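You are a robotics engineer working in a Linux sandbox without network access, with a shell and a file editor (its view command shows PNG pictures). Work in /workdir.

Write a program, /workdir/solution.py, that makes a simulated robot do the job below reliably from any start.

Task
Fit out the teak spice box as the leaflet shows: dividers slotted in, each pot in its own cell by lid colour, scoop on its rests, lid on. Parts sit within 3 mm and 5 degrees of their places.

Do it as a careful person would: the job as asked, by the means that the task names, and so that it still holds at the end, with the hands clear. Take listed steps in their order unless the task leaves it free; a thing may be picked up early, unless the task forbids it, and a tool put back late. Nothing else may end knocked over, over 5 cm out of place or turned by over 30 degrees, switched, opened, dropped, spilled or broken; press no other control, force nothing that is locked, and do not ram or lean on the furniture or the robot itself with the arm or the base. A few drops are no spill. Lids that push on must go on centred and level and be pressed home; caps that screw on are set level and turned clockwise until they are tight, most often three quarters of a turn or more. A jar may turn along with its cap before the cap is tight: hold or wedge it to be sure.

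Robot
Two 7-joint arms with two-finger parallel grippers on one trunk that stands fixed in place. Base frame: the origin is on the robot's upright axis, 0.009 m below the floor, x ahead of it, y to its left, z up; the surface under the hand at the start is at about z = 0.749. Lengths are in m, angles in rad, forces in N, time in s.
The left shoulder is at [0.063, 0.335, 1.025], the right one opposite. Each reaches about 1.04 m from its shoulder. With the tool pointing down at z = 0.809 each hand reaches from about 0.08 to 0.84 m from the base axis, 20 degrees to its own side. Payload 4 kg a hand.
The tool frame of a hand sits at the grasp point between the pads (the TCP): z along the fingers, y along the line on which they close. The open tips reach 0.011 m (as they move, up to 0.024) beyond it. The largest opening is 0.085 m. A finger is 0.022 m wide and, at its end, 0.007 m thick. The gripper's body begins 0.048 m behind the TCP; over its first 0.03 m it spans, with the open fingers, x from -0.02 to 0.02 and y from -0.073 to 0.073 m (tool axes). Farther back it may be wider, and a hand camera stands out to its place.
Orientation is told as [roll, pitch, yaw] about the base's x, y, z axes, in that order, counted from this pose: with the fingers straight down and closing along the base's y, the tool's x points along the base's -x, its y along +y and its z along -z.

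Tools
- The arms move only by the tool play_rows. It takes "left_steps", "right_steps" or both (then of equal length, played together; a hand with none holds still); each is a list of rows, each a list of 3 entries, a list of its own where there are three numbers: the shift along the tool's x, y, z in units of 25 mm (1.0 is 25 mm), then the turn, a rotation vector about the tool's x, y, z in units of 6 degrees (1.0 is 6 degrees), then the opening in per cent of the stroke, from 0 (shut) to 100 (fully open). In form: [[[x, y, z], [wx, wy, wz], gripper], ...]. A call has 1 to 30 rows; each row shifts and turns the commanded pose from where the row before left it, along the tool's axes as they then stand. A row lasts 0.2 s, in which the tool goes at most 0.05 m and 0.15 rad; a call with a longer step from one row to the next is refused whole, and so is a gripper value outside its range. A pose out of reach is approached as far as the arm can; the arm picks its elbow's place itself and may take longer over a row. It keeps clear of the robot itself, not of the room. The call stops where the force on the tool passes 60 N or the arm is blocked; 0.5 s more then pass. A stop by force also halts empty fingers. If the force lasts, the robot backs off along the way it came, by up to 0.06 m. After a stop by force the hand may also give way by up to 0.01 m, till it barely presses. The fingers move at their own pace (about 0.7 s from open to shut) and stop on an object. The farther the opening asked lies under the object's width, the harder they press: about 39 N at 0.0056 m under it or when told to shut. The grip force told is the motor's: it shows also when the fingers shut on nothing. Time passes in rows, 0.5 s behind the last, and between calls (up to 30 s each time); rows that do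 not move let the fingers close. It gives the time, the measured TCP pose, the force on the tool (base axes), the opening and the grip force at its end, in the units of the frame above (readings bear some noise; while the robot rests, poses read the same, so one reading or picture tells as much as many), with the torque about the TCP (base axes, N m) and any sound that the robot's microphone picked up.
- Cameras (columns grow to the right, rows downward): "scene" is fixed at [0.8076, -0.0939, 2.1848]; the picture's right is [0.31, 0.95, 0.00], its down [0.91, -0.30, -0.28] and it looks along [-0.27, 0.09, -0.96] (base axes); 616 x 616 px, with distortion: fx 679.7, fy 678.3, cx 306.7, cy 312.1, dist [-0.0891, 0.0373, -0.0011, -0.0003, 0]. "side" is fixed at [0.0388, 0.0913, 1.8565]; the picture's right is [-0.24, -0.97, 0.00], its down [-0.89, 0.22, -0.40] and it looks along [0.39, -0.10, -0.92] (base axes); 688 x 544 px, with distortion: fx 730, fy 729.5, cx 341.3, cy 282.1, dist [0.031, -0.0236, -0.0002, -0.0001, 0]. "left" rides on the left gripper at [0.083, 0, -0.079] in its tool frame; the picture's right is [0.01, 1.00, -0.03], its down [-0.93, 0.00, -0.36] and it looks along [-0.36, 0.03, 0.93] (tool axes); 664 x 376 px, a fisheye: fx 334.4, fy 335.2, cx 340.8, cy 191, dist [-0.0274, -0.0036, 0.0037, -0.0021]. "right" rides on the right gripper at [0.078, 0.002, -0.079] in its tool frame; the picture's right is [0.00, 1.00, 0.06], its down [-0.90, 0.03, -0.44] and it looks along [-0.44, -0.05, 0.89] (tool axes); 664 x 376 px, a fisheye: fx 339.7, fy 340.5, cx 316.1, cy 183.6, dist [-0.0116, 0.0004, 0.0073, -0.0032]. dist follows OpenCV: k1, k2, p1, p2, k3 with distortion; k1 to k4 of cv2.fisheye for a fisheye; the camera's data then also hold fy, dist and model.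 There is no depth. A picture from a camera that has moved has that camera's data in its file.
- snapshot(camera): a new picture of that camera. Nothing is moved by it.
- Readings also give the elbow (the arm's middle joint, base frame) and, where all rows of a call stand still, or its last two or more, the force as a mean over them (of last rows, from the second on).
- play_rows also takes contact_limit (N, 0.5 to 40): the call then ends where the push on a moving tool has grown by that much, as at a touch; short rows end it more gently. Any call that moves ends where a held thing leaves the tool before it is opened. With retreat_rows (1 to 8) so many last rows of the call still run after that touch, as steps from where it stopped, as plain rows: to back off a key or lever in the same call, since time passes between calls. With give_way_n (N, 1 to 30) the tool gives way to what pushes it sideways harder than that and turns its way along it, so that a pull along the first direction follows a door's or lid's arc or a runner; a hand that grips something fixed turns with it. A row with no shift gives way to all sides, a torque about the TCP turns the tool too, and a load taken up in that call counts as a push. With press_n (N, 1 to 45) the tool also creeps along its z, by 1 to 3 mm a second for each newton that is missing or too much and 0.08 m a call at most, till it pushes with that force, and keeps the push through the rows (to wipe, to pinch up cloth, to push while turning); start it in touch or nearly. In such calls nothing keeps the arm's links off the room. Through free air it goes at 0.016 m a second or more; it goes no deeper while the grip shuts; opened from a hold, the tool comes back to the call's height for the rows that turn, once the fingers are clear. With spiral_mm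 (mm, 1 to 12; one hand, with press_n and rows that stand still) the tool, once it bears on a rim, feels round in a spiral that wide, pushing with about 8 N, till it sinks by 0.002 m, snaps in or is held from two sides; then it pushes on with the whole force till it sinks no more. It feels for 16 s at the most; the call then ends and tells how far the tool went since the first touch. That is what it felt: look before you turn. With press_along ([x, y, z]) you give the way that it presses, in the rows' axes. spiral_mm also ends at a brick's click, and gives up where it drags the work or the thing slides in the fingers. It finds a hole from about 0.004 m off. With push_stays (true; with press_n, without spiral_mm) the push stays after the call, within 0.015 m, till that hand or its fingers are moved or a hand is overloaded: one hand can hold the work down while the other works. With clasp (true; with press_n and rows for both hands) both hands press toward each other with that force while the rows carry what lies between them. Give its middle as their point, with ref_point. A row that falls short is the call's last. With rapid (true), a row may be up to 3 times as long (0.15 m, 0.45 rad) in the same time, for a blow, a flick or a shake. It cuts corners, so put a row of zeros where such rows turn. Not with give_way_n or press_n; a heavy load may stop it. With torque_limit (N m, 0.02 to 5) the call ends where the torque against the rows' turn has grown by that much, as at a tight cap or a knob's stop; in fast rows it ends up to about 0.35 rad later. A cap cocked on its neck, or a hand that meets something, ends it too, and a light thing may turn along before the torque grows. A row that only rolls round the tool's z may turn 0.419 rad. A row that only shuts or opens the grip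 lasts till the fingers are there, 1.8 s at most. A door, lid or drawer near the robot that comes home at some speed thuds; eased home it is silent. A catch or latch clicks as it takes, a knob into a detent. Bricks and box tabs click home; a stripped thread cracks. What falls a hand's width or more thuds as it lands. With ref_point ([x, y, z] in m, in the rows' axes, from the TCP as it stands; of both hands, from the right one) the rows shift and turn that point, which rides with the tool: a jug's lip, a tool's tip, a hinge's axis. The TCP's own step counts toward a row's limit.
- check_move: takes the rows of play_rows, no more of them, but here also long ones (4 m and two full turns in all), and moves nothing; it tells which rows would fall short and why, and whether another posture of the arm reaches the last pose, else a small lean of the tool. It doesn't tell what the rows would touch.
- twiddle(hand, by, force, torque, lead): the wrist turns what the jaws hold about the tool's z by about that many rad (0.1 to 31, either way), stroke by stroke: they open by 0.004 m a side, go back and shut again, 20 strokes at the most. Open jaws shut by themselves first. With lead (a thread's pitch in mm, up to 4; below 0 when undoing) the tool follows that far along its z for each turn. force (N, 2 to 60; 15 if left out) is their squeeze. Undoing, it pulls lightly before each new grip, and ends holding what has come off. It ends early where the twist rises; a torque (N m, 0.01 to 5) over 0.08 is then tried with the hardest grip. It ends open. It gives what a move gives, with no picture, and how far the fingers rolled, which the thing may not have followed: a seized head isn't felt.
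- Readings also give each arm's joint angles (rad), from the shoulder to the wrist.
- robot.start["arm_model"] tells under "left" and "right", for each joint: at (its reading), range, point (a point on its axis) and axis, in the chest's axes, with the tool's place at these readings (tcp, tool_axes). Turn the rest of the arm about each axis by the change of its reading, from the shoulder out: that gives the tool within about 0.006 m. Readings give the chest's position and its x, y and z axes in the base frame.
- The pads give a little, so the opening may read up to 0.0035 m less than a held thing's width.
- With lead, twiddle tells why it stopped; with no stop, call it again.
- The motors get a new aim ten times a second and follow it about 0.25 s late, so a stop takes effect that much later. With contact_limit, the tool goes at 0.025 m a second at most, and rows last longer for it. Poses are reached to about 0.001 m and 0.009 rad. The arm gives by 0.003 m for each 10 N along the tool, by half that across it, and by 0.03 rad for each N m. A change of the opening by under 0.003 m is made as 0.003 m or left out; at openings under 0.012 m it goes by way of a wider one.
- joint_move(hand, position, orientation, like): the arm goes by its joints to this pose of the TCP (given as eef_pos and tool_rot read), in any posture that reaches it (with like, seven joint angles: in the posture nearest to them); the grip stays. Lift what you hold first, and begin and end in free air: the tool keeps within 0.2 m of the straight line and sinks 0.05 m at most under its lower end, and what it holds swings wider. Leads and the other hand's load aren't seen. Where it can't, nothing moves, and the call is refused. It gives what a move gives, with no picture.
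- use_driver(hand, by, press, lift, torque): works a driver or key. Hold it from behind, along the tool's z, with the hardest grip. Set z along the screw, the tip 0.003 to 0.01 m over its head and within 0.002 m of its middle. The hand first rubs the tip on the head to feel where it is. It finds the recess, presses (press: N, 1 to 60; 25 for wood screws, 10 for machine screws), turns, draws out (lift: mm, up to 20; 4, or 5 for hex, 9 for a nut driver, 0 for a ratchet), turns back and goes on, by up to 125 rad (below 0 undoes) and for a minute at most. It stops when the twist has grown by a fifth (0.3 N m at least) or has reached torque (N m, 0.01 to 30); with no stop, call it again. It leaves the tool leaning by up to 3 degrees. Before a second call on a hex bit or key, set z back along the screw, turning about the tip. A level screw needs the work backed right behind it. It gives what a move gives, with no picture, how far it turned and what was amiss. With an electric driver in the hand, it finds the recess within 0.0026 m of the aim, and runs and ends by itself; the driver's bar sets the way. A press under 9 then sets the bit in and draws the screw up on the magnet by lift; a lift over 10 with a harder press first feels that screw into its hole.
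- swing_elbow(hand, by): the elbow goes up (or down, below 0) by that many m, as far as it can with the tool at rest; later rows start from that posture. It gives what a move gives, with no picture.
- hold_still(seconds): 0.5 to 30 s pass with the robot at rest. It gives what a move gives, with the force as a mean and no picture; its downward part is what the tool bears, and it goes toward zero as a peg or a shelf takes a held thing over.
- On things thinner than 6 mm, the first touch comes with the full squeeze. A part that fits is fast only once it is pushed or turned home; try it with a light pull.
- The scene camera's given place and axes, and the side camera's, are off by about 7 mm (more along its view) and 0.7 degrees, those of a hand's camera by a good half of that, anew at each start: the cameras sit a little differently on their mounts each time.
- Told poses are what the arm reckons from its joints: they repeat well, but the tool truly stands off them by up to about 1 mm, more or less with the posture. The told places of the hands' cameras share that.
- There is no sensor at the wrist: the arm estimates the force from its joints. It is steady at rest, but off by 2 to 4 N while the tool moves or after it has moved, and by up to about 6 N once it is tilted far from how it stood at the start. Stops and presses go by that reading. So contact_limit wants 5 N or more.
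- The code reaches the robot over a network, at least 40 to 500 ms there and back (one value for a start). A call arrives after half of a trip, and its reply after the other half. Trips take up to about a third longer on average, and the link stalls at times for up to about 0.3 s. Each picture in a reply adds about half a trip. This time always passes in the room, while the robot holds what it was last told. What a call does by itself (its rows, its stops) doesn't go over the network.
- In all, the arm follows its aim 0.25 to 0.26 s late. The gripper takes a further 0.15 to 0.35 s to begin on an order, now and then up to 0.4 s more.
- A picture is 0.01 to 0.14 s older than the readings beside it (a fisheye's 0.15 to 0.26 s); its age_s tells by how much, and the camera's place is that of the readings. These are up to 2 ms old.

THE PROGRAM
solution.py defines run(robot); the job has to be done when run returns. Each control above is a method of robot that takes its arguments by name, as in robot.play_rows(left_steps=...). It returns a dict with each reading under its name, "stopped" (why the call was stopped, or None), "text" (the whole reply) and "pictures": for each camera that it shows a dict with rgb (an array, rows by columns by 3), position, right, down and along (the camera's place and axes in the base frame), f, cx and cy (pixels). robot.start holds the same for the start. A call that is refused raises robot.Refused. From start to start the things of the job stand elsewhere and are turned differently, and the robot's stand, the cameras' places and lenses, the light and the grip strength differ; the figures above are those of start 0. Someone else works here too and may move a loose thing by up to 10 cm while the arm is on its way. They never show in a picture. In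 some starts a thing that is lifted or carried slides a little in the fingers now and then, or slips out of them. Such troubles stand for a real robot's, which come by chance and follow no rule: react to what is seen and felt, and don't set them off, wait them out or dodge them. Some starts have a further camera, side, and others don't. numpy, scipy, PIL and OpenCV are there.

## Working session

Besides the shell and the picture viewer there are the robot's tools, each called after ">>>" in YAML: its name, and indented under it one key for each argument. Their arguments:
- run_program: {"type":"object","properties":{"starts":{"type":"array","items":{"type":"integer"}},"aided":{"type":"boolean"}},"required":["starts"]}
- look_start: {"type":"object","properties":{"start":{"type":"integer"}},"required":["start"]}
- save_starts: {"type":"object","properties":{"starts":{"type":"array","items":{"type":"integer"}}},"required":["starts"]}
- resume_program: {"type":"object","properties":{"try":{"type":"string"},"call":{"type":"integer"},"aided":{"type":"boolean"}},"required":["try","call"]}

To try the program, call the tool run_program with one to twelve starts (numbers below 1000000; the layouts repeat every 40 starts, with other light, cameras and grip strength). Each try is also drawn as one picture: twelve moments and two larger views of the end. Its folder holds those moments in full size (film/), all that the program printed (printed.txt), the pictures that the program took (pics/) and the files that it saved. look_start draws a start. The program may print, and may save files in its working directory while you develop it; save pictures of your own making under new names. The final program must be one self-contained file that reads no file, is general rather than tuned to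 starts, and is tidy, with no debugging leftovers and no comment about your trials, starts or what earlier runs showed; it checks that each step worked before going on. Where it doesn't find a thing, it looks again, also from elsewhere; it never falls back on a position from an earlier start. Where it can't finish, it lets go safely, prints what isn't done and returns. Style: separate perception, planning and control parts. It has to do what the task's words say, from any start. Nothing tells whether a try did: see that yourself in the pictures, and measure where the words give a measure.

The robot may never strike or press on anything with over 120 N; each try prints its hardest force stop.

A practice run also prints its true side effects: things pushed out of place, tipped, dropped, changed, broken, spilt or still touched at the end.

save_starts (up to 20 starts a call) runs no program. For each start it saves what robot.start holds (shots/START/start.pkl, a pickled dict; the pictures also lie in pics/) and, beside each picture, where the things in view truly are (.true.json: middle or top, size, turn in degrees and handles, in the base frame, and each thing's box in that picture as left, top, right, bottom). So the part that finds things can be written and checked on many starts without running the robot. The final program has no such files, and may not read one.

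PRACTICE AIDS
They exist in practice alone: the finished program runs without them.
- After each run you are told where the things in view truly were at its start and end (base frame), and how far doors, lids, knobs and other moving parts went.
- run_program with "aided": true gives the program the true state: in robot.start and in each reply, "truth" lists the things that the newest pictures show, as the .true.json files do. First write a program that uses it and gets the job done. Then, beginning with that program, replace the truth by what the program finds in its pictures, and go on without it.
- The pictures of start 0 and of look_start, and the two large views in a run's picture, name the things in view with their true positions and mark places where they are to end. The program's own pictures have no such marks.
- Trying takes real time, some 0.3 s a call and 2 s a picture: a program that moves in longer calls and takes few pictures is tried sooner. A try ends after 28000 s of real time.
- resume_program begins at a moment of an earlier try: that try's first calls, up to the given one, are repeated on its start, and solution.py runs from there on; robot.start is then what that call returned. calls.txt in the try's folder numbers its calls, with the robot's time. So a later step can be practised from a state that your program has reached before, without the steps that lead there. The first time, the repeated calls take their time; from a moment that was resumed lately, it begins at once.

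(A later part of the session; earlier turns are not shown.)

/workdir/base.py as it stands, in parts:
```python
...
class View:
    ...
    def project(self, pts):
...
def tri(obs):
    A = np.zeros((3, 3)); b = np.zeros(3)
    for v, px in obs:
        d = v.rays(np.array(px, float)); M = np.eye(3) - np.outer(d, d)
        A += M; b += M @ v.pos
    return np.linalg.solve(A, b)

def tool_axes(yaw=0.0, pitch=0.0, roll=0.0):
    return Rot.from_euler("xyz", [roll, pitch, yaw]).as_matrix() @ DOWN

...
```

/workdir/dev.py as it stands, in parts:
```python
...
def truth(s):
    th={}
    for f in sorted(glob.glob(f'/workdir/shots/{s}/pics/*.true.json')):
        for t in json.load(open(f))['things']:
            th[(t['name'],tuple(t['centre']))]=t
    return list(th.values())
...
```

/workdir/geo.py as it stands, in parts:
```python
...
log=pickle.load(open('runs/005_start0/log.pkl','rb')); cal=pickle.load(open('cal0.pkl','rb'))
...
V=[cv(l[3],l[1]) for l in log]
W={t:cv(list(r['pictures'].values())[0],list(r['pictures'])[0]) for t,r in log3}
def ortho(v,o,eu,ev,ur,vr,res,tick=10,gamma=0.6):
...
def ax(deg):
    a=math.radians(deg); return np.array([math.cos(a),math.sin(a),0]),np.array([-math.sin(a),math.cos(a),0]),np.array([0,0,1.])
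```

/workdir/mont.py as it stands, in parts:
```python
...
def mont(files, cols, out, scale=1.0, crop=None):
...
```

View /workdir/v/a.png

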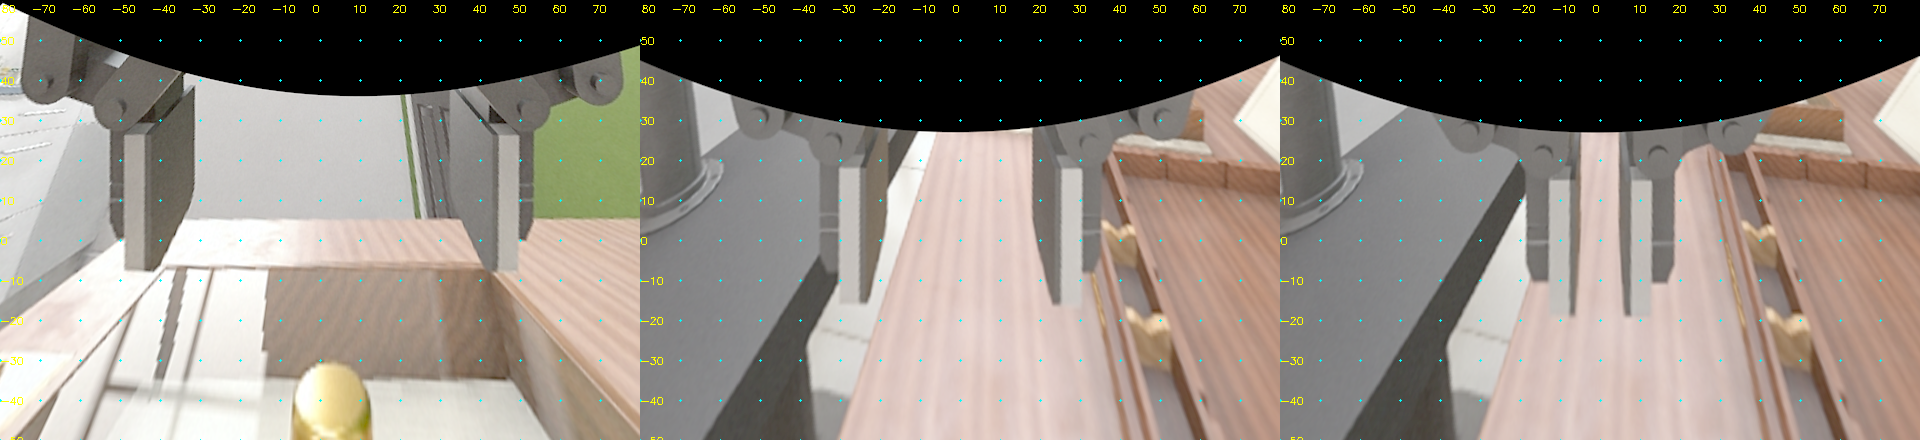

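View /workdir/v/b.png

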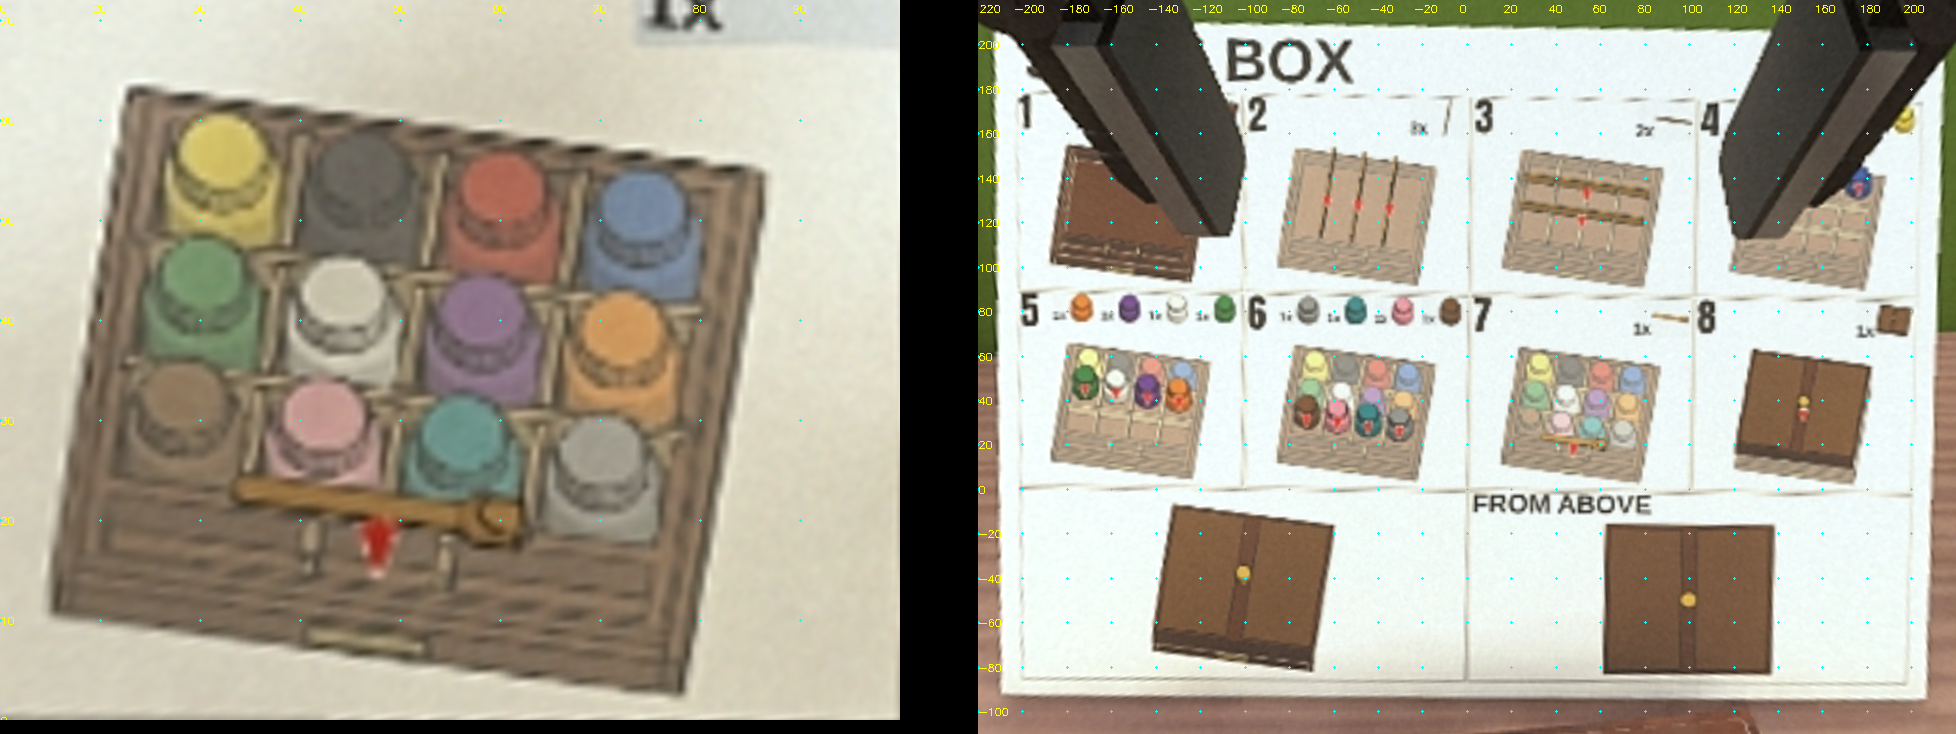

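```bash
cd /workdir; mkdir -p src; cat > src/a_geometry.py <<'E'
import itertools
import math
from dataclasses import dataclass, field

import cv2
import numpy as np
from scipy.ndimage import gaussian_filter1d
from scipy.optimize import linear_sum_assignment
from scipy.spatial.transform import Rotation

MM = 0.001
DEG = math.pi / 180
EX, EY, EZ = np.eye(3)


# ======================================================================================
# Geometry: poses are 4 x 4 matrices
# ======================================================================================

def pose(position=(0, 0, 0), axes=np.eye(3)):
    out = np.eye(4)
    out[:3, :3], out[:3, 3] = axes, position
    return out


def rotation(vector):
    return cv2.Rodrigues(np.array(vector, float))[0]


def rotation_vector(matrix):
    return Rotation.from_matrix(matrix[:3, :3]).as_rotvec()


def turned(vector):
    return pose(axes=rotation(vector))


def inverse(frame):
    return np.linalg.inv(frame)


def carry(frame, points):
    return np.asarray(points, float) @ frame[:3, :3].T + frame[:3, 3]


def nudged(frame, change):
    """The frame shifted by change[:3] and turned about its origin by change[3:6], in outer axes."""
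    return pose(frame[:3, 3] + change[:3], rotation(change[3:6]) @ frame[:3, :3])


def difference(frame, origin):
    """The change that nudges origin to frame."""
    return np.r_[frame[:3, 3] - origin[:3, 3], rotation_vector(frame[:3, :3] @ origin[:3, :3].T)]


def separation(first, second):
    change = difference(first, second)
    return length(change[:3]), length(change[3:])


def raised(frame, height):
    return pose(height * EZ) @ frame


def at_height(frame, height):
    return raised(frame, height - frame[2, 3])


def length(vectors):
    return np.linalg.norm(vectors, axis=-1)


def unit(vectors):
    return vectors / (length(vectors)[..., None] + 1e-12)


def heading(vector):
    return math.atan2(vector[1], vector[0])


def lean(frame):
    return math.acos(np.clip(frame[2, 2], -1, 1))


class Solids:
    """Boxes and cylinders (round about their own z), each given as (pose, half sizes, round)."""

    def __init__(self, items=()):
        self.items = list(items)
        self.frames = np.array([item[0] for item in self.items]).reshape(-1, 4, 4)
        self.half = np.array([item[1] for item in self.items]).reshape(-1, 1, 3)
        self.round = np.array([item[2] for item in self.items], bool).reshape(-1, 1)

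    def __add__(self, other):
        return Solids(self.items + other.items)

    def placed(self, frame, scale=1.0):
        return Solids((frame @ pose(own[:3, 3] * scale, own[:3, :3]), half * scale, is_round)
                      for own, half, is_round in self.items)

    def _local(self, points):
        return (np.reshape(points, (1, -1, 3)) - self.frames[:, None, :3, 3]) @ self.frames[:, :3, :3]

    def distance(self, points):
        """From each point to the nearest solid; below zero inside one."""
        local = self._local(points)
        excess = np.abs(local) - self.half
        excess[..., 0] = np.where(self.round, length(local[..., :2]) - self.half[..., 0], excess[..., 0])
        excess[..., 1] = np.where(self.round, -1.0, excess[..., 1])
        return (length(np.maximum(excess, 0)) + np.minimum(excess.max(-1), 0)).min(0, initial=1.0)

    def hide(self, eye, points, margin):
        """Which points the solids, grown by the margin, hide from the eye."""
        start, half = self._local(eye), self.half + margin
        way = self._local(points) - start + 1e-12
        enter = (-np.sign(way) * half - start) / way
        leave = (np.sign(way) * half - start) / way
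        square = (way[..., :2] ** 2).sum(-1)
        middle = -(way * start)[..., :2].sum(-1) / square
        spread = middle ** 2 - ((start[..., :2] ** 2).sum(-1) - half[..., 0] ** 2) / square
        spread = np.where(self.round, np.sqrt(np.maximum(spread, 0)), np.inf)
        enter = np.maximum(np.maximum(enter.max(-1), middle - spread), 0)
        leave = np.minimum(np.minimum(leave.min(-1), middle + spread), 1)
        return (enter < leave).any(0)
E
cat > meas.py <<'E'
exec(open('src/a_geometry.py').read())
from geo import V,W,log,ax,mont
from scipy.optimize import least_squares
def block(x,y,z):
    lo,hi=np.array([x,y,z],float).T*MM
    return (pose((lo+hi)/2),np.abs(hi-lo)/2,False)
def drum(r,z0,z1,axes=np.eye(3)):
    return (pose(axes[:,2]*(z0+z1)/2*MM,axes),np.array([r,r,abs(z1-z0)/2])*MM,True)
def line(a,b,n):
    a,b=np.array(a,float)*MM,np.array(b,float)*MM
    t=((np.arange(n)+.5)/n)[:,None]
    return np.c_[a+(b-a)*t,np.tile((b-a)/n*0.35,(n,1))]
def ring(r,z,n=24):
    a=np.arange(n)*2*np.pi/n
    return np.c_[r*np.cos(a),r*np.sin(a),0*a+z,-r*np.sin(a)*2/n,r*np.cos(a)*2/n,0*a]*MM
def fingers(i):
    s=log[i][2]; d=log[i][1]; r=s[d+'_tool_rot']; T=pose(s[d+'_eef_pos'],Rotation.from_euler('xyz',r).as_matrix()@np.diag([-1,1,-1.]))
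    return Solids([block((-12,12),(g*42,g*56),(-30,11)) for g in(1,-1)]+[block((-20,20),(g*25,g*75),(-70,-26)) for g in(1,-1)]).placed(T)
def find(v,P,T,reach):
    c=v.project(P); t=v.project(P+T)-c; n=unit(t)[:,::-1]*[1,-1]
    off=np.arange(-reach-2,reach+2.01,0.5)
    g=(c[:,None,None]+n[:,None,None]*off[None,:,None,None]+t[:,None,None]*np.linspace(-1,1,7)[None,None,:,None]).astype(np.float32)
    im=cv2.remap(v.rgb.astype(np.float32),g.reshape(len(c),-1,2),None,cv2.INTER_CUBIC).reshape(len(c),len(off),7,3).mean(2)
    d=gaussian_filter1d(im,1.2,axis=1,order=1)*2; m=length(d)
    pk=(m[:,1:-1]>=m[:,:-2])&(m[:,1:-1]>m[:,2:])
    sc=pk*np.sqrt(m[:,1:-1])*np.exp(-0.5*(off[1:-1]/reach*1.5)**2); k=sc.argmax(1)+1; i=np.arange(len(c))
    a,b,e=m[i,k-1],m[i,k],m[i,k+1]; o=off[k]+0.25*(a-e)/np.minimum(a-2*b+e,-1e-6)
    return c+n*np.clip(o,-20,20)[:,None],n,np.clip((b-3)/10,0,1),np.sign(d[i,k].sum(1))
def measure(model,par,idx,frame0,free,reaches=(6,4,2,1.5),cal=False,k=0.907,pv=(0.4*MM,0.06*DEG)):
    names=list(par); x=np.r_[[par[n] for n in names],np.zeros(6+6+1+6*len(idx))]; n0=len(names)
    sig=np.r_[[5 if n in free else 1e-4 for n in names],[.01]*3,1e-6,1e-6,.05,np.array([3*MM]*3+[.4*DEG]*3)*(1 if cal else 1e-4),0.3,([pv[0]]*3+[pv[1]]*3)*len(idx)]; x0=x.copy()
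    import copy
    def view(x,j):
        v=copy.copy(V[idx[j]]); c=x[n0+6:n0+12]+x[n0+13+6*j:n0+19+6*j]; v.pos=v.pos+v.axes@c[:3]; v.axes=v.axes@rotation(c[3:]); return v
    for reach in reaches:
        F=nudged(frame0,x[n0:n0+6]); obs=[]
        for j,i in enumerate(idx):
            v=view(x,j); eye=carry(inverse(F),v.pos)/k; E,S=model(eye,**dict(zip(names,x))); P=carry(F,E[:,:3]*k); T=E[:,3:]@F[:3,:3].T*k; px=v.project(P)
            ok=~S.placed(F,k).hide(v.pos,P,-0.3*MM)&~fingers(i).hide(v.pos,P,2*MM)&(px>10).all(1)&(px<[654,366]).all(1)
            t=unit(v.project(P+T)-px); d=px[:,None]-px[None]; al=abs((d*t[:,None]).sum(2)); ac=abs(d[...,0]*t[:,None,1]-d[...,1]*t[:,None,0])
            d3=length(np.cross(P[:,None]-P[None],unit(T)[:,None]))
            ok&=~((abs(t@t.T)>0.95)&(al<12)&(ac<4)&(d3>1.5*MM)&ok[None]).any(1)
            obs.append((ok,eye,*find(v,P[ok],T[ok],reach)))
        def res(y,split=False):
            x=x0+y*sig; F=nudged(frame0,x[n0:n0+6]); out=[]; E=None
            for j,(ok,eye,c,n,w,sg) in enumerate(obs):
                if E is None or getattr(model,'round',0): E,_=model(eye,**dict(zip(names,x)))
                out.append((((view(x,j).project(carry(F,E[ok,:3]*k))-c)*n).sum(1)+sg*x[n0+12])*w/0.4)
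            if split: return out
            r=np.concatenate(out); c=max(1,reach/2); return np.r_[np.sign(r)*c*np.sqrt(np.log1p((r/c)**2)),y]
        r=least_squares(res,(x-x0)/sig,max_nfev=8); x=x0+r.x*sig
    print({n:round(float(a),2) for n,a in zip(names,x) if n in free}); F=nudged(frame0,x[n0:n0+6])
    print('pose',F[:3,3].round(4),round(heading(F[:3,0])/DEG,2),'cal',(x[n0+6:n0+9]/MM).round(2),(x[n0+9:n0+12]/DEG).round(3),'bias',x[n0+12].round(2),'med px',[round(float(np.median(abs(o))*.4),2) for o in res(r.x,True)])
    ims=[]
    for j,(ok,eye,c,n,w,sg) in enumerate(obs):
        if cal: q=x[n0+13+6*j:n0+19+6*j]; print('  ',(V[idx[j]].axes@q[:3]/MM).round(2),(V[idx[j]].axes@q[3:]/DEG).round(3))
        E,_=model(eye,**dict(zip(names,x))); v=view(x,j); im=cv2.resize(v.rgb[...,::-1],None,fx=2,fy=2,interpolation=cv2.INTER_CUBIC)
        for e in E[ok]:
            a,b=[((v.project(carry(F,(e[:3]+g*e[3:])*k))*2+.5)*16).astype(int) for g in(.6,-.6)]; cv2.line(im,a,b,(0,255,0),1,cv2.LINE_AA,4)
        ims.append(im)
    return ims,x[n0+6:n0+12]
E
cat > m1.py <<'E'
from meas import *
import pickle
def box(eye,iy,ix,p0,p1,top,fl,ly,lx,oy,ox,st,gw,pitch,cx,ry,rw,rt,bot):
    E=[];S=[block((-ox,ox),(-oy,oy),(0,fl)),block((p1,p0),(-iy,iy),(0,top))]
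    for g in(1,-1):
        S+=[block((g*ix,g*lx),(-ly,ly),(0,top)),block((-lx,lx),(g*iy,g*ly),(0,top)),block((g*ix,g*ox),(-oy,oy),(0,st)),block((-ox,ox),(g*iy,g*oy),(0,st)),block((-ix,p1),(g*ry-rw,g*ry+rw),(0,rt))]
        for z in(top,fl):
            for r in(-1,0,1): E.append(line((cx+r*pitch-25,g*iy,z),(cx+r*pitch+25,g*iy,z),3))
            E.append(line((-ix+3,g*iy,z),(p1-3,g*iy,z),1))
            for x in(ix,p0):
                for c in(.5,1.5): E.append(line((x,g*c*pitch-25,z),(x,g*c*pitch+25,z),3))
        for x in(-ix,p1): E.append(line((x,g*40,top),(x,g*118,top),4))
        for z in(st,bot): E+=[line((-ox,g*oy,z),(ox,g*oy,z),8),line((g*ox,-oy,z),(g*ox,oy,z),8)]
        E+=[line((-lx,g*ly,st),(lx,g*ly,st),8),line((g*lx,-ly,st),(g*lx,ly,st),8)]
        for h in(1,-1):
            for x in(ix,p0):
                for c in(0,1): E.append(line((x,g*(c*pitch+h*gw),fl+6),(x,g*(c*pitch+h*gw),top-6),1))
            for c in(.5,-.5): E.append(line((cx+c*pitch+h*gw,g*iy,fl+6),(cx+c*pitch+h*gw,g*iy,top-6),1))
            for x in(-ix+3,p1-3): E.append(line((x-2,g*ry+h*rw,rt),(x+2,g*ry+h*rw,rt),1))
    return np.vstack(E),Solids(S)
par=dict(iy=120.5,ix=108,p0=-71.5,p1=-81.5,top=45,fl=14,ly=131.5,lx=117,oy=141,ox=126,st=31,gw=3.2,pitch=62,cx=18,ry=29.5,rw=3.3,rt=45,bot=0)
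ims,c=measure(box,par,list(range(17)),pose([0.5298,-0.031,0.7487],rotation(EZ*-4.65*DEG)),set(par)-{'top'},cal=True)
mont([ims[i] for i in(0,3,5,11)],2,'v/a.png',0.72)
cal=pickle.load(open('cal0.pkl','rb')); cal['right']=cal['right']+c; pickle.dump(cal,open('cal0.pkl','wb'))
E
time python3 m1.py
```

```text
{'iy': 121.77, 'ix': 108.89, 'p0': -72.43, 'p1': -81.16, 'fl': 12.78, 'ly': 132.54, 'lx': 116.17, 'oy': 140.37, 'ox': 123.87, 'st': 34.09, 'gw': 3.25, 'pitch': 62.21, 'cx': 18.24, 'ry': 30.04, 'rw': 3.33, 'rt': 47.22, 'bot': 4.7}
pose [ 0.5292 -0.0305  0.7463] -4.53 cal [-0.13 -0.02  0.31] [ 0.037  0.028 -0.016] bias -0.03 med px [0.09, 0.08, 0.12, 0.07, 0.12, 0.1, 0.09, 0.04, 0.11, 0.08, 0.11, 0.1, 0.07, 0.08, 0.09, 0.09, 0.08]
   [-0.09 -0.11 -0.12] [-0.041  0.003  0.018]
   [-0.04  0.11  0.03] [-0.017  0.009  0.002]
   [ 0.03 -0.11 -0.24] [-0.065  0.001  0.023]
   [ 0.15 -0.18 -0.03] [-0.057  0.008  0.042]
   [ 0.18  0.03 -0.07] [-0.042  0.03   0.008]
   [0.08 0.12 0.28] [-0.039 -0.023  0.01 ]
   [-0.15  0.1   0.13] [-0.045  0.012  0.013]
   [-0.02  0.11 -0.  ] [ 0.018  0.006 -0.014]
   [-0.06  0.07 -0.11] [ 0.004 -0.005 -0.006]
   [ 0.02 -0.05  0.08] [-0.009 -0.005 -0.015]
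   [-0.11 -0.07 -0.03] [-0.017  0.019 -0.019]
   [0.07 0.05 0.  ] [-0.039 -0.002 -0.031]
   [-0.02 -0.05 -0.21] [ 0.003 -0.001 -0.038]
   [-0.05 -0.11  0.06] [-0.025  0.013 -0.029]
   [-0.17  0.13  0.07] [-0.037  0.019  0.016]
   [0.1  0.04 0.03] [-0.029  0.028  0.032]
   [ 0.09 -0.09  0.15] [-0.039  0.01  -0.019]
real	0m9.957s
user	0m13.405s
sys	0m0.123s
```

View /workdir/v/a.png

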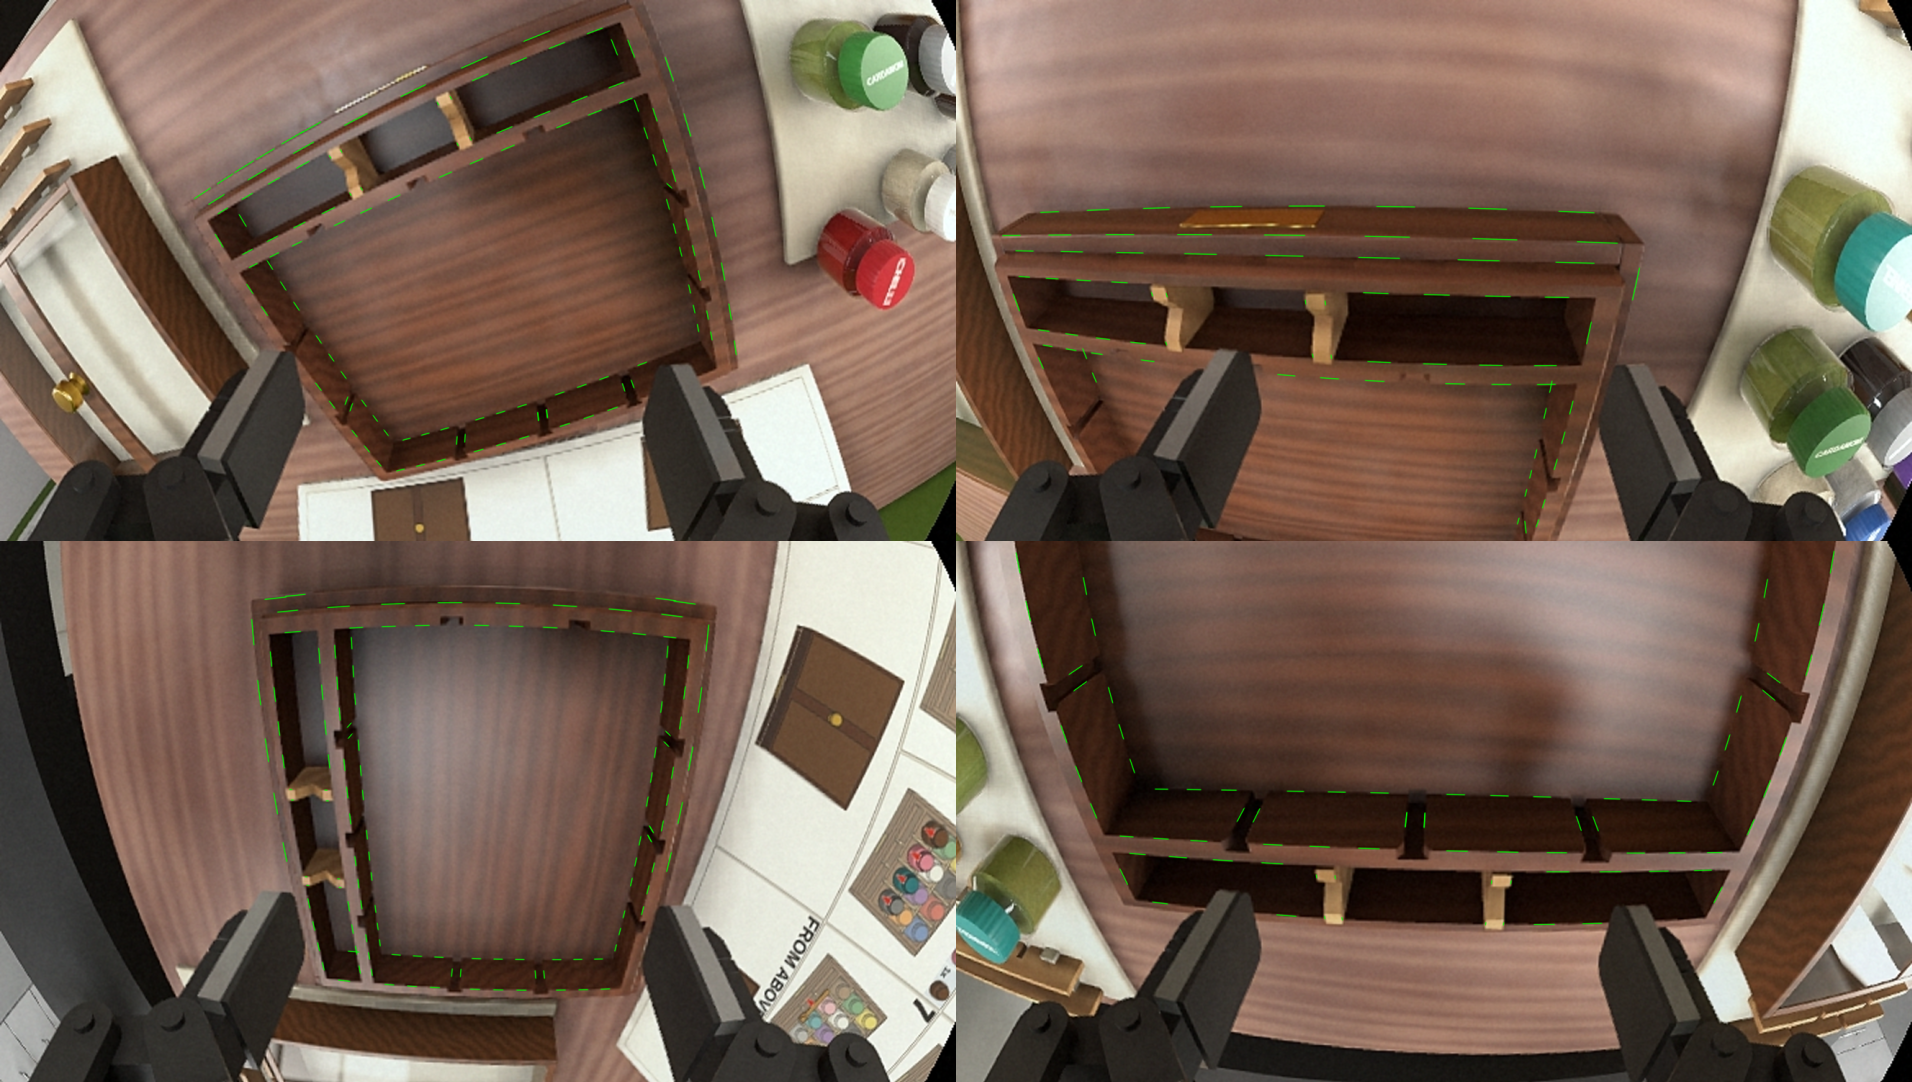

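```bash
cd /workdir; cat > m2.py <<'E'
from meas import *
K=0.910
def box(eye,ly,lf,lb,oy,of,ob,st,bot,ty,tf,tb,vb,vx,vw,iy=121.35,xb=106.8,xf=-110.2,p0=-73.9,p1=-82.6,top=43,fl=10.9):
    E=[];S=[block((of,ob),(-oy,oy),(0,fl)),block((p1,p0),(-iy,iy),(0,top))]
    for g,i,l,o,t in((1,xb,lb,ob,tb),(-1,xf,lf,of,tf)):
        S+=[block((i,t),(-ty,ty),(0,top)),block((tf,tb),(g*iy,g*ty),(0,top)),block((i,o),(-oy,oy),(0,st)),block((of,ob),(g*iy,g*oy),(0,st))]
        for z in(top,fl):
            E+=[line((p0,g*iy,z),(xb,g*iy,z),9),line((p0,0,z),(p0,g*iy,z),6),line((xb,0,z),(xb,g*iy,z),6)]
        for x in(xf,p1): E.append(line((x,g*40,top),(x,g*118,top),4))
        for z in(st,bot): E+=[line((of,g*oy,z),(ob,g*oy,z),8),line((o,-oy,z),(o,oy,z),8)]
        E+=[line((lf,g*ly,st),(lb,g*ly,st),8),line((l,-ly,st),(l,ly,st),8),line((lf,g*ty,top),(lb,g*ty,top),8),line((t,-ly,top),(t,ly,top),8)]
    return np.vstack(E),Solids(S)
par=dict(ly=132,lf=-117.5,lb=117.5,oy=140,of=-125.2,ob=125.2,st=32.1,bot=2.8,ty=131,tf=-116.5,tb=116.5,vb=36,vx=-96.4,vw=9)
measure(box,par,list(range(17)),pose([0.5307,-0.0306,0.7481],rotation(EZ*-4.53*DEG)),set(par),k=K,reaches=(4,2,1.5,1.5))
def div(eye,L,t,h,n,nw):
    E=[]
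    for g in(1,-1):
        for z in(0,h): E+=[line((g*t,-L,z),(g*t,L,z),12),line((-t,g*L,z),(t,g*L,z),1)]
        for f in(1,-1): E+=[line((f*t,g*L,0),(f*t,g*L,h),2)]
    return np.vstack(E),Solids([block((-t,t),(-L,L),(0,h))])
for p in([0.285,-0.315,0.7563],[0.251,-0.312,0.7563]):
    measure(div,dict(L=93.7,t=2.65,h=30,n=31,nw=3),[17,18,21,22,23],pose(p,rotation(EZ*-4.6*DEG)),{'L','t','h'},k=K)
for p in([0.321,0.327,0.7563],[0.354,0.322,0.7563]):
    measure(div,dict(L=124.7,t=2.65,h=30,n=31,nw=3),[24,25,27,28,29,30,31],pose(p,rotation(EZ*-8*DEG)),{'L','t','h'},k=K)
def barrel(eye,r,z0,z1,n,axes=np.eye(3)):
    e=eye@axes/MM; d=length(e[:2]); a=heading(e); b=math.acos(min(1,r/d))
    E=np.vstack([line((r*math.cos(a+g*b),r*math.sin(a+g*b),z0),(r*math.cos(a+g*b),r*math.sin(a+g*b),z1),n) for g in(1,-1)])
    return np.c_[E[:,:3]@axes.T,E[:,3:]@axes.T]
def lid(eye,ox,oy,ix,iy,h,bw,bz,kr,k0,k1,kt,tr,br):
    E=[];S=[block((-ix,ix),(-bw,bw),(bz-3,bz)),drum(kr,k0,k1)]
    for g in(1,-1):
        S+=[block((g*ix,g*ox),(-oy,oy),(0,h)),block((-ox,ox),(g*iy,g*oy),(0,h))]
        for z in(0,h):
            for x,y in((ox,oy),(ix,iy)): E+=[line((-x,g*y,z),(x,g*y,z),10),line((g*x,-y,z),(g*x,y,z),10)]
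        E.append(line((-ix,g*bw,bz),(ix,g*bw,bz),10))
    E+=[ring(kr,k0),ring(kr,k1),barrel(eye,kr,k0,k1,2)]
    return np.vstack(E),Solids(S)
from base import tri
print(tri([(V[19],(230+329/3,110+280/3)),(W['lid'],((1410-956)/1.44,360/1.44))]), tri([(W['short'],(97,235)),(W['lid'],((1128-956)/1.44,50/1.44))]), tri([(W['short'],(535,281)),(W['lid'],((1753-956)/1.44,117/1.44))]))
def pot(eye,lr,l0,h,br,b0,b1):
    return np.vstack([ring(lr,h),ring(lr,l0),ring(br,b0),barrel(eye,lr,l0,h,2),barrel(eye,br,b0,b1,3)]),Solids([drum(lr,l0,h),drum(br,b0,b1)])
par=dict(lr=19,l0=45,h=63,br=25,b0=3,b1=35)
im=[]
for p in([0.471,0.433,0.7563],[0.446,0.342,0.7563],[0.546,0.416,0.7563]):
    im+=measure(pot,par,[24,25,26,27,28,29,30],pose(p),set(par)-{'h'},k=K)[0]
print(tri([(V[29],(225+(1268-1260)/3,100+232/3)),(W['scoop'],(622/1.44,(866-541)/1.44))]),tri([(V[29],(225+628/3,100+236/3)),(W['scoop'],(303/1.44,(828-541)/1.44))]))
mont([im[2][280:640,460:860],im[3][200:560,640:1040],im[12][0:360,300:700]],3,'v/a.png',1.3)
E
time python3 m2.py
```

```text
{'ly': 131.92, 'lf': -117.45, 'lb': 116.85, 'oy': 139.9, 'of': -125.15, 'ob': 125.98, 'st': 32.1, 'bot': 2.95, 'ty': 129.95, 'tf': -114.57, 'tb': 116.41, 'vb': 36.0, 'vx': -96.4, 'vw': 9.0}
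pose [ 0.5308 -0.0306  0.7481] -4.54 cal [-0.  0.  0.] [-0.  0.  0.] bias -0.03 med px [0.09, 0.08, 0.11, 0.07, 0.1, 0.09, 0.11, 0.04, 0.09, 0.07, 0.11, 0.07, 0.11, 0.07, 0.08, 0.1, 0.07]
{'L': 93.67, 't': 2.71, 'h': 29.91}
pose [ 0.2857 -0.3142  0.7559] -4.87 cal [-0. -0.  0.] [-0. -0. -0.] bias -0.09 med px [0.14, 0.08, 0.08, 0.13, 0.07]
{'L': 93.46, 't': 2.73, 'h': 28.84}
pose [ 0.2517 -0.3115  0.757 ] -4.86 cal [-0. -0. -0.] [ 0. -0. -0.] bias 0.04 med px [0.1, 0.07, 0.16, 0.16, 0.1]
{'L': 124.1, 't': 2.65, 'h': 29.57}
pose [0.32   0.3274 0.7591] -7.95 cal [ 0.  0. -0.] [0. 0. 0.] bias -0.17 med px [0.05, 0.03, 0.08, 0.16, 0.13, 0.1, 0.09]
{'L': 123.93, 't': 2.7, 'h': 29.5}
pose [0.3536 0.3227 0.7593] -7.92 cal [ 0.  0. -0.] [0. 0. 0.] bias -0.06 med px [0.08, 0.04, 0.12, 0.25, 0.09, 0.24, 0.05]
[ 0.45355937 -0.32772224  0.8228227 ] [ 0.32881526 -0.44603959  0.7986169 ] [ 0.35025255 -0.19029076  0.80070691]
{'lr': 19.39, 'l0': 43.53, 'br': 25.67, 'b0': 3.22, 'b1': 34.4}
pose [0.4699 0.4341 0.7581] 0.68 cal [0. 0. 0.] [0. 0. 0.] bias -0.1 med px [0.21, 0.24, 0.32, 0.29, 0.13, 0.31, 0.38]
{'lr': 19.4, 'l0': 42.27, 'br': 26.0, 'b0': 3.51, 'b1': 34.22}
pose [0.4454 0.3423 0.7585] -2.68 cal [-0.  0.  0.] [-0.  0. -0.] bias -0.32 med px [0.14, 0.11, 0.23, 0.31, 0.22, 0.46, 0.22]
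{'lr': 19.51, 'l0': 44.0, 'br': 25.0, 'b0': 2.33, 'b1': 34.74}
pose [0.5456 0.4168 0.7578] -5.99 cal [-0. -0. -0.] [-0.  0.  0.] bias -0.1 med px [0.18, 0.36, 0.32, 0.21, 0.17, 0.04, 0.22]
[0.40532369 0.37456996 0.77254099] [0.38961854 0.25865364 0.77441129]
real	0m14.158s
user	0m23.262s
sys	0m0.158s
```

View /workdir/v/a.png

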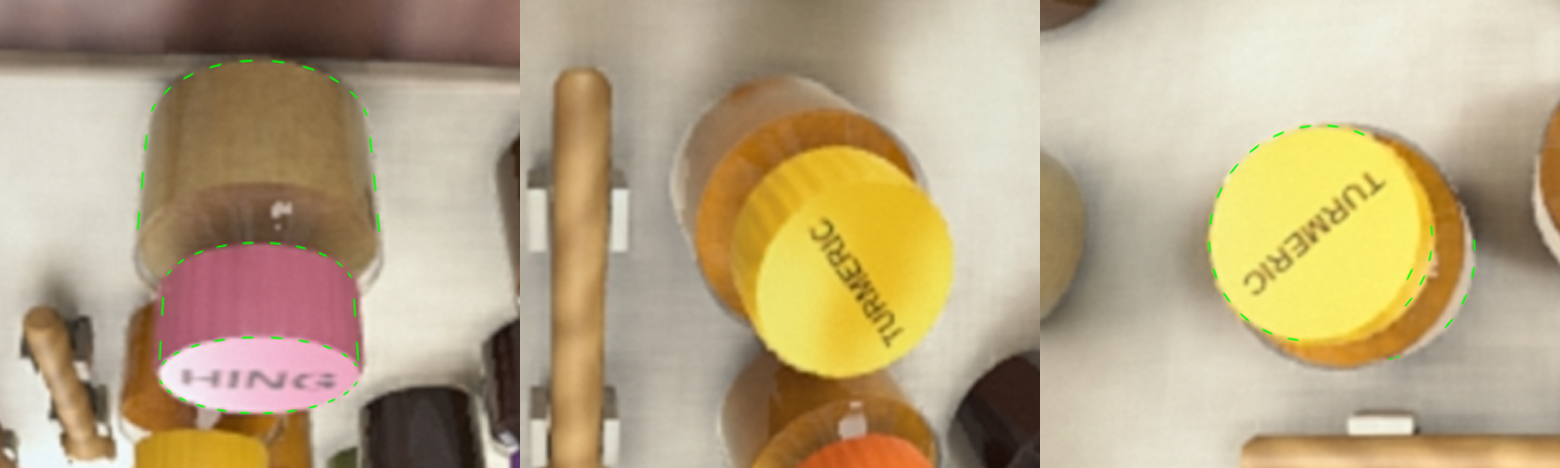

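```bash
cd /workdir; sed -n '1,2p;/^def div/,/^    return np.vstack(E),Solids(\[block/p;/^def barrel/,/^from base/p;/^def pot/,/^par=/p' m2.py > m3.py; cat >> m3.py <<'E'
LV=[24,25,26,27,28,29,30,31]
def two(eye,dx,dy,**kw):
    E,S=div(eye,124.3,2.65,30,0,0); o=np.array([dx,dy,0])*MM
    return np.vstack([E,E+np.r_[o,0,0,0]]),S+S.placed(pose(o))
for v in [V[i] for i in range(24,32)]+[W[t] for t in('long','scoop','pots')]: v.pos=v.pos+v.axes@np.array([-0.03,-.36,.93])*0.0028
_,c=measure(two,dict(dx=37.3,dy=0),LV,pose([0.320,0.3274,0.7563],rotation(EZ*-7.95*DEG)),{'dx','dy'},k=K,cal=True,pv=(.15*MM,.03*DEG),reaches=(3,2,1.5))
for v in [V[i] for i in range(24,32)]+[W[t] for t in('long','scoop','pots')]: v.pos=v.pos+v.axes@c[:3]; v.axes=v.axes@rotation(c[3:])
par=dict(lr=19.5,l0=43.5,h=63,br=25.5,b0=2,b1=35)
for p in([0.470,0.434,0.7563],[0.4455,0.342,0.7563],[0.546,0.4165,0.7563]):
    measure(pot,par,LV[:-1],pose(p),set(par)-{'h'},k=K,reaches=(3,2,1.5))
par=dict(ox=125.5,oy=140.3,ix=118.5,iy=133,h=48,bw=15,bz=48,kr=13,k0=60,k1=73,kt=75,tr=10,br=12)
im,_=measure(lid,par,[17,18,19,20,21,22],pose([0.4536,-0.3277,0.7559],rotation(EZ*-4.86*DEG)),set(par),k=K,reaches=(8,5,3,2,1.5))
AY=np.array([[1,0,0],[0,0,1],[0,-1,0.]])
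def scoop(eye,r,R,L):
    return np.vstack([barrel(eye,r,-30,58,8,AY),barrel(eye,R,-62,-46,2,AY),line((-3,L,1),(3,L,1),1),line((-4,-L,-R+1),(4,-L,-R+1),1)]),Solids([drum(r,-40,L-3,AY)])
i2,_=measure(scoop,dict(r=6,R=10,L=64),[24,25,27,28,29,30,31],pose([0.3975,0.3166,0.771],rotation(EZ*-7.9*DEG)),{'r','R','L'},k=K)
from geo import ortho
ex,ey,ez=[a*K for a in ax(-7.9)]
mont([cv2.resize(im[1][:,200:1100],None,fx=.7,fy=.7),im[2][100:626,350:980],np.vstack([ortho(V[29],[0.3975,0.3166,0.7705],-ey,ex,(-75,75),(-20,20),0.24,10,1),ortho(W['long'],[0.3975,0.3166,0.7705],-ey,ez*.5+ex*.5,(-75,75),(-20,20),0.24,10,1),ortho(V[27],[0.3975,0.3166,0.7705],-ey,ex,(-75,75),(-20,20),0.24,10,1)])],3,'v/a.png')
E
python3 m3.py | grep -v '^  '
```

```text
{'dx': 37.4, 'dy': 0.01}
pose [0.3202 0.3271 0.7584] -7.61 cal [-0.87  1.35 -2.73] [ 0.149  0.336 -0.251] bias -0.15 med px [0.08, 0.06, 0.14, 0.08, 0.26, 0.12, 0.17, 0.09]
{'lr': 19.35, 'l0': 43.54, 'br': 25.58, 'b0': 3.26, 'b1': 34.35}
pose [0.4697 0.4345 0.7582] 0.89 cal [-0.  0. -0.] [ 0. -0.  0.] bias -0.16 med px [0.28, 0.24, 0.29, 0.27, 0.1, 0.27, 0.27]
{'lr': 19.46, 'l0': 42.6, 'br': 26.22, 'b0': 4.16, 'b1': 34.56}
pose [0.4458 0.3425 0.7584] -9.4 cal [-0.  0.  0.] [-0. -0.  0.] bias -0.3 med px [0.34, 0.16, 0.44, 0.2, 0.16, 0.34, 0.23]
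{'lr': 19.45, 'l0': 43.83, 'br': 24.95, 'b0': 2.22, 'b1': 34.81}
pose [0.5456 0.4178 0.7583] -5.75 cal [-0. -0.  0.] [-0. -0.  0.] bias -0.11 med px [0.19, 0.36, 0.38, 0.13, 0.16, 0.33, 0.23]
{'ox': 126.03, 'oy': 140.98, 'ix': 118.95, 'iy': 133.82, 'h': 47.94, 'bw': 12.74, 'bz': 47.78, 'kr': 11.81, 'k0': 58.82, 'k1': 72.73, 'kt': 75.0, 'tr': 10.0, 'br': 12.0}
pose [ 0.4533 -0.3283  0.7568] -4.84 cal [-0. -0.  0.] [-0.  0. -0.] bias 0.11 med px [0.21, 0.15, 0.28, 0.2, 0.15, 0.21]
{'r': 6.22, 'R': 10.87, 'L': 65.47}
pose [0.3973 0.3144 0.7687] -7.78 cal [-0.  0.  0.] [-0. -0.  0.] bias 0.76 med px [0.29, 0.24, 0.12, 0.18, 0.21, 0.1, 0.36]
```

View /workdir/v/a.png

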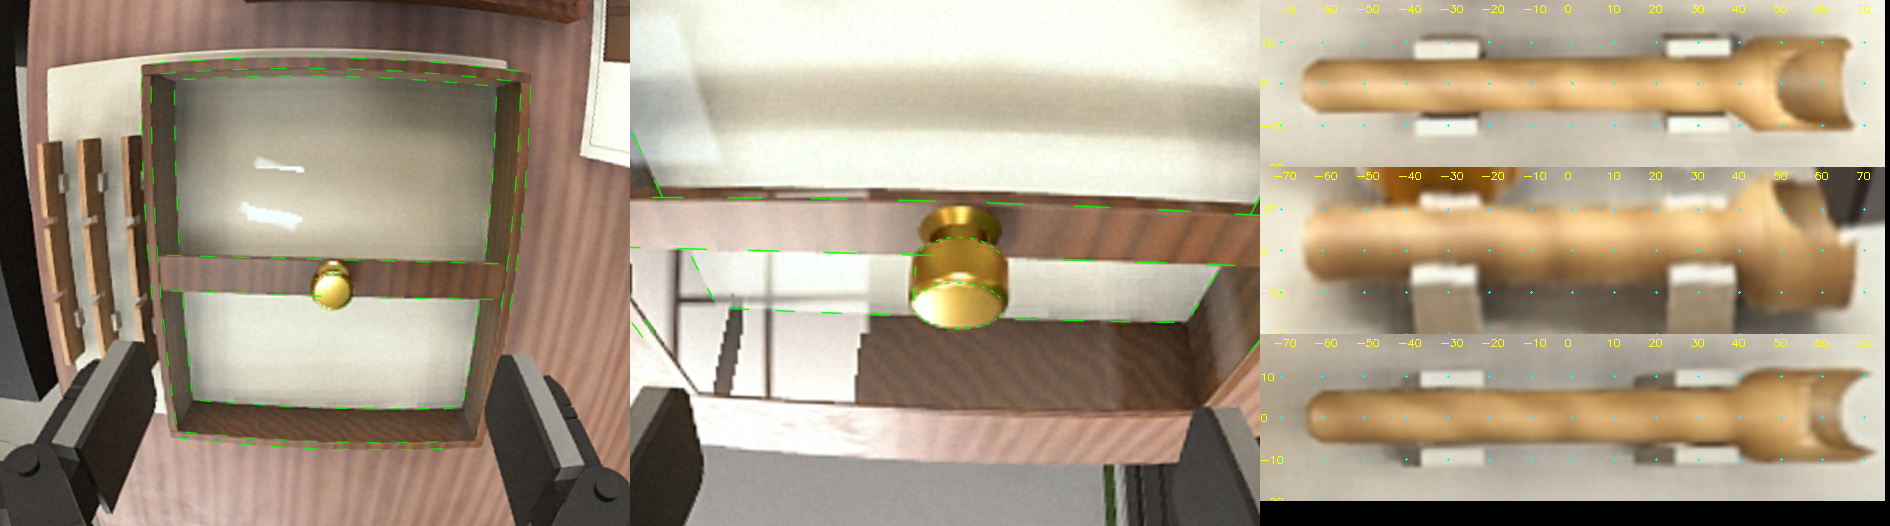

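```bash
cd /workdir; python3 - <<'E'
from base import *; from dev import *
np.set_printoptions(precision=2,suppress=True,linewidth=200)
log=pickle.load(open('runs/005_start0/log.pkl','rb'))
for side in ['left','right']:
    M=[]
    for t,d,s,p in [(0,side,start(0),start(0)['pictures'][side])]+log:
        if d!=side: continue
        v=View(p); r=s[d+'_tool_rot']; R=tool_axes(r[2],r[1],r[0])
        M.append(np.r_[R.T@(v.pos-s[d+'_eef_pos'])*1000,np.degrees(Rot.from_matrix(R.T@v.axes).as_rotvec())])
    M=np.array(M); print(side,M[0],M.mean(0),M.std(0))
out=[]
for s in range(40):
    T=truth(s); r=[s]
    for n,sh in(('short',-0.335),('long',0.335)):
        D=sorted([t for t in T if n in t['name']],key=lambda t:t['centre'][0])
        g=[]
        for a,b in zip(D,D[1:]):
            u=lambda t:np.array([math.cos(math.radians(t['yaw']%180)),math.sin(math.radians(t['yaw']%180))])
            nb=np.array([u(b)[1],-u(b)[0]])
            g.append([int(abs((np.array(a['centre'][:2])+u(a)*o-b['centre'][:2])@nb)*1000-5) for o in(-.06,0,.06)])
        r+=[round(math.hypot(D[0]['centre'][0]-0.063,D[0]['centre'][1]-sh),3),min(g,key=max),max(t['foot_top_z'][0] for t in D)-min(t['foot_top_z'][0] for t in D)>0.0015]
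    if min(r[1],r[4])<0.24 or min(max(r[2]),max(r[5]))<22 or r[3] or r[6]: print(r)
E
```

```text
left [ 82.56  -0.85 -79.64 -18.14 -15.18  88.64] [ 83.03  -0.82 -79.54 -18.1  -15.19  88.67] [0.2  0.14 0.16 0.03 0.04 0.04]
right [ 78.4    2.76 -80.09 -18.16 -23.12  87.27] [ 78.17   2.47 -79.9  -18.17 -23.11  87.25] [0.12 0.16 0.17 0.05 0.05 0.05]
[0, 0.189, [29, 29, 29], False, 0.258, [28, 28, 28], False]
[2, 0.176, [22, 28, 34], False, 0.21, [32, 32, 32], False]
[3, 0.228, [28, 28, 28], False, 0.243, [38, 42, 45], False]
[4, 0.439, [20, 20, 20], False, 0.421, [22, 31, 41], False]
[6, 0.338, [15, 17, 19], False, 0.32, [27, 27, 27], False]
[7, 0.341, [28, 28, 28], False, 0.335, [12, 14, 16], False]
[10, 0.355, [19, 18, 17], False, 0.421, [12, 12, 12], False]
[13, 0.265, [16, 16, 16], False, 0.287, [29, 29, 29], False]
[14, 0.259, [18, 18, 18], False, 0.232, [44, 44, 44], False]
[15, 0.208, [28, 28, 28], False, 0.272, [39, 30, 22], False]
[18, 0.385, [20, 18, 17], False, 0.356, [33, 33, 33], False]
[19, 0.189, [28, 23, 18], False, 0.267, [12, 13, 15], False]
[21, 0.187, [19, 19, 19], False, 0.258, [31, 31, 31], False]
[24, 0.431, [18, 18, 18], False, 0.359, [28, 28, 28], False]
[26, 0.424, [16, 17, 18], False, 0.489, [27, 27, 27], False]
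[27, 0.381, [31, 31, 31], False, 0.343, [18, 18, 18], False]
[28, 0.181, [17, 17, 17], False, 0.252, [43, 47, 50], False]
[30, 0.278, [29, 29, 29], False, 0.229, [16, 15, 14], False]
[31, 0.365, [16, 15, 14], False, 0.287, [27, 27, 27], False]
[32, 0.416, [15, 14, 13], False, 0.406, [39, 35, 31], False]
[34, 0.304, [19, 19, 19], False, 0.219, [17, 18, 19], False]
[37, 0.204, [20, 26, 31], False, 0.217, [32, 32, 32], False]
```

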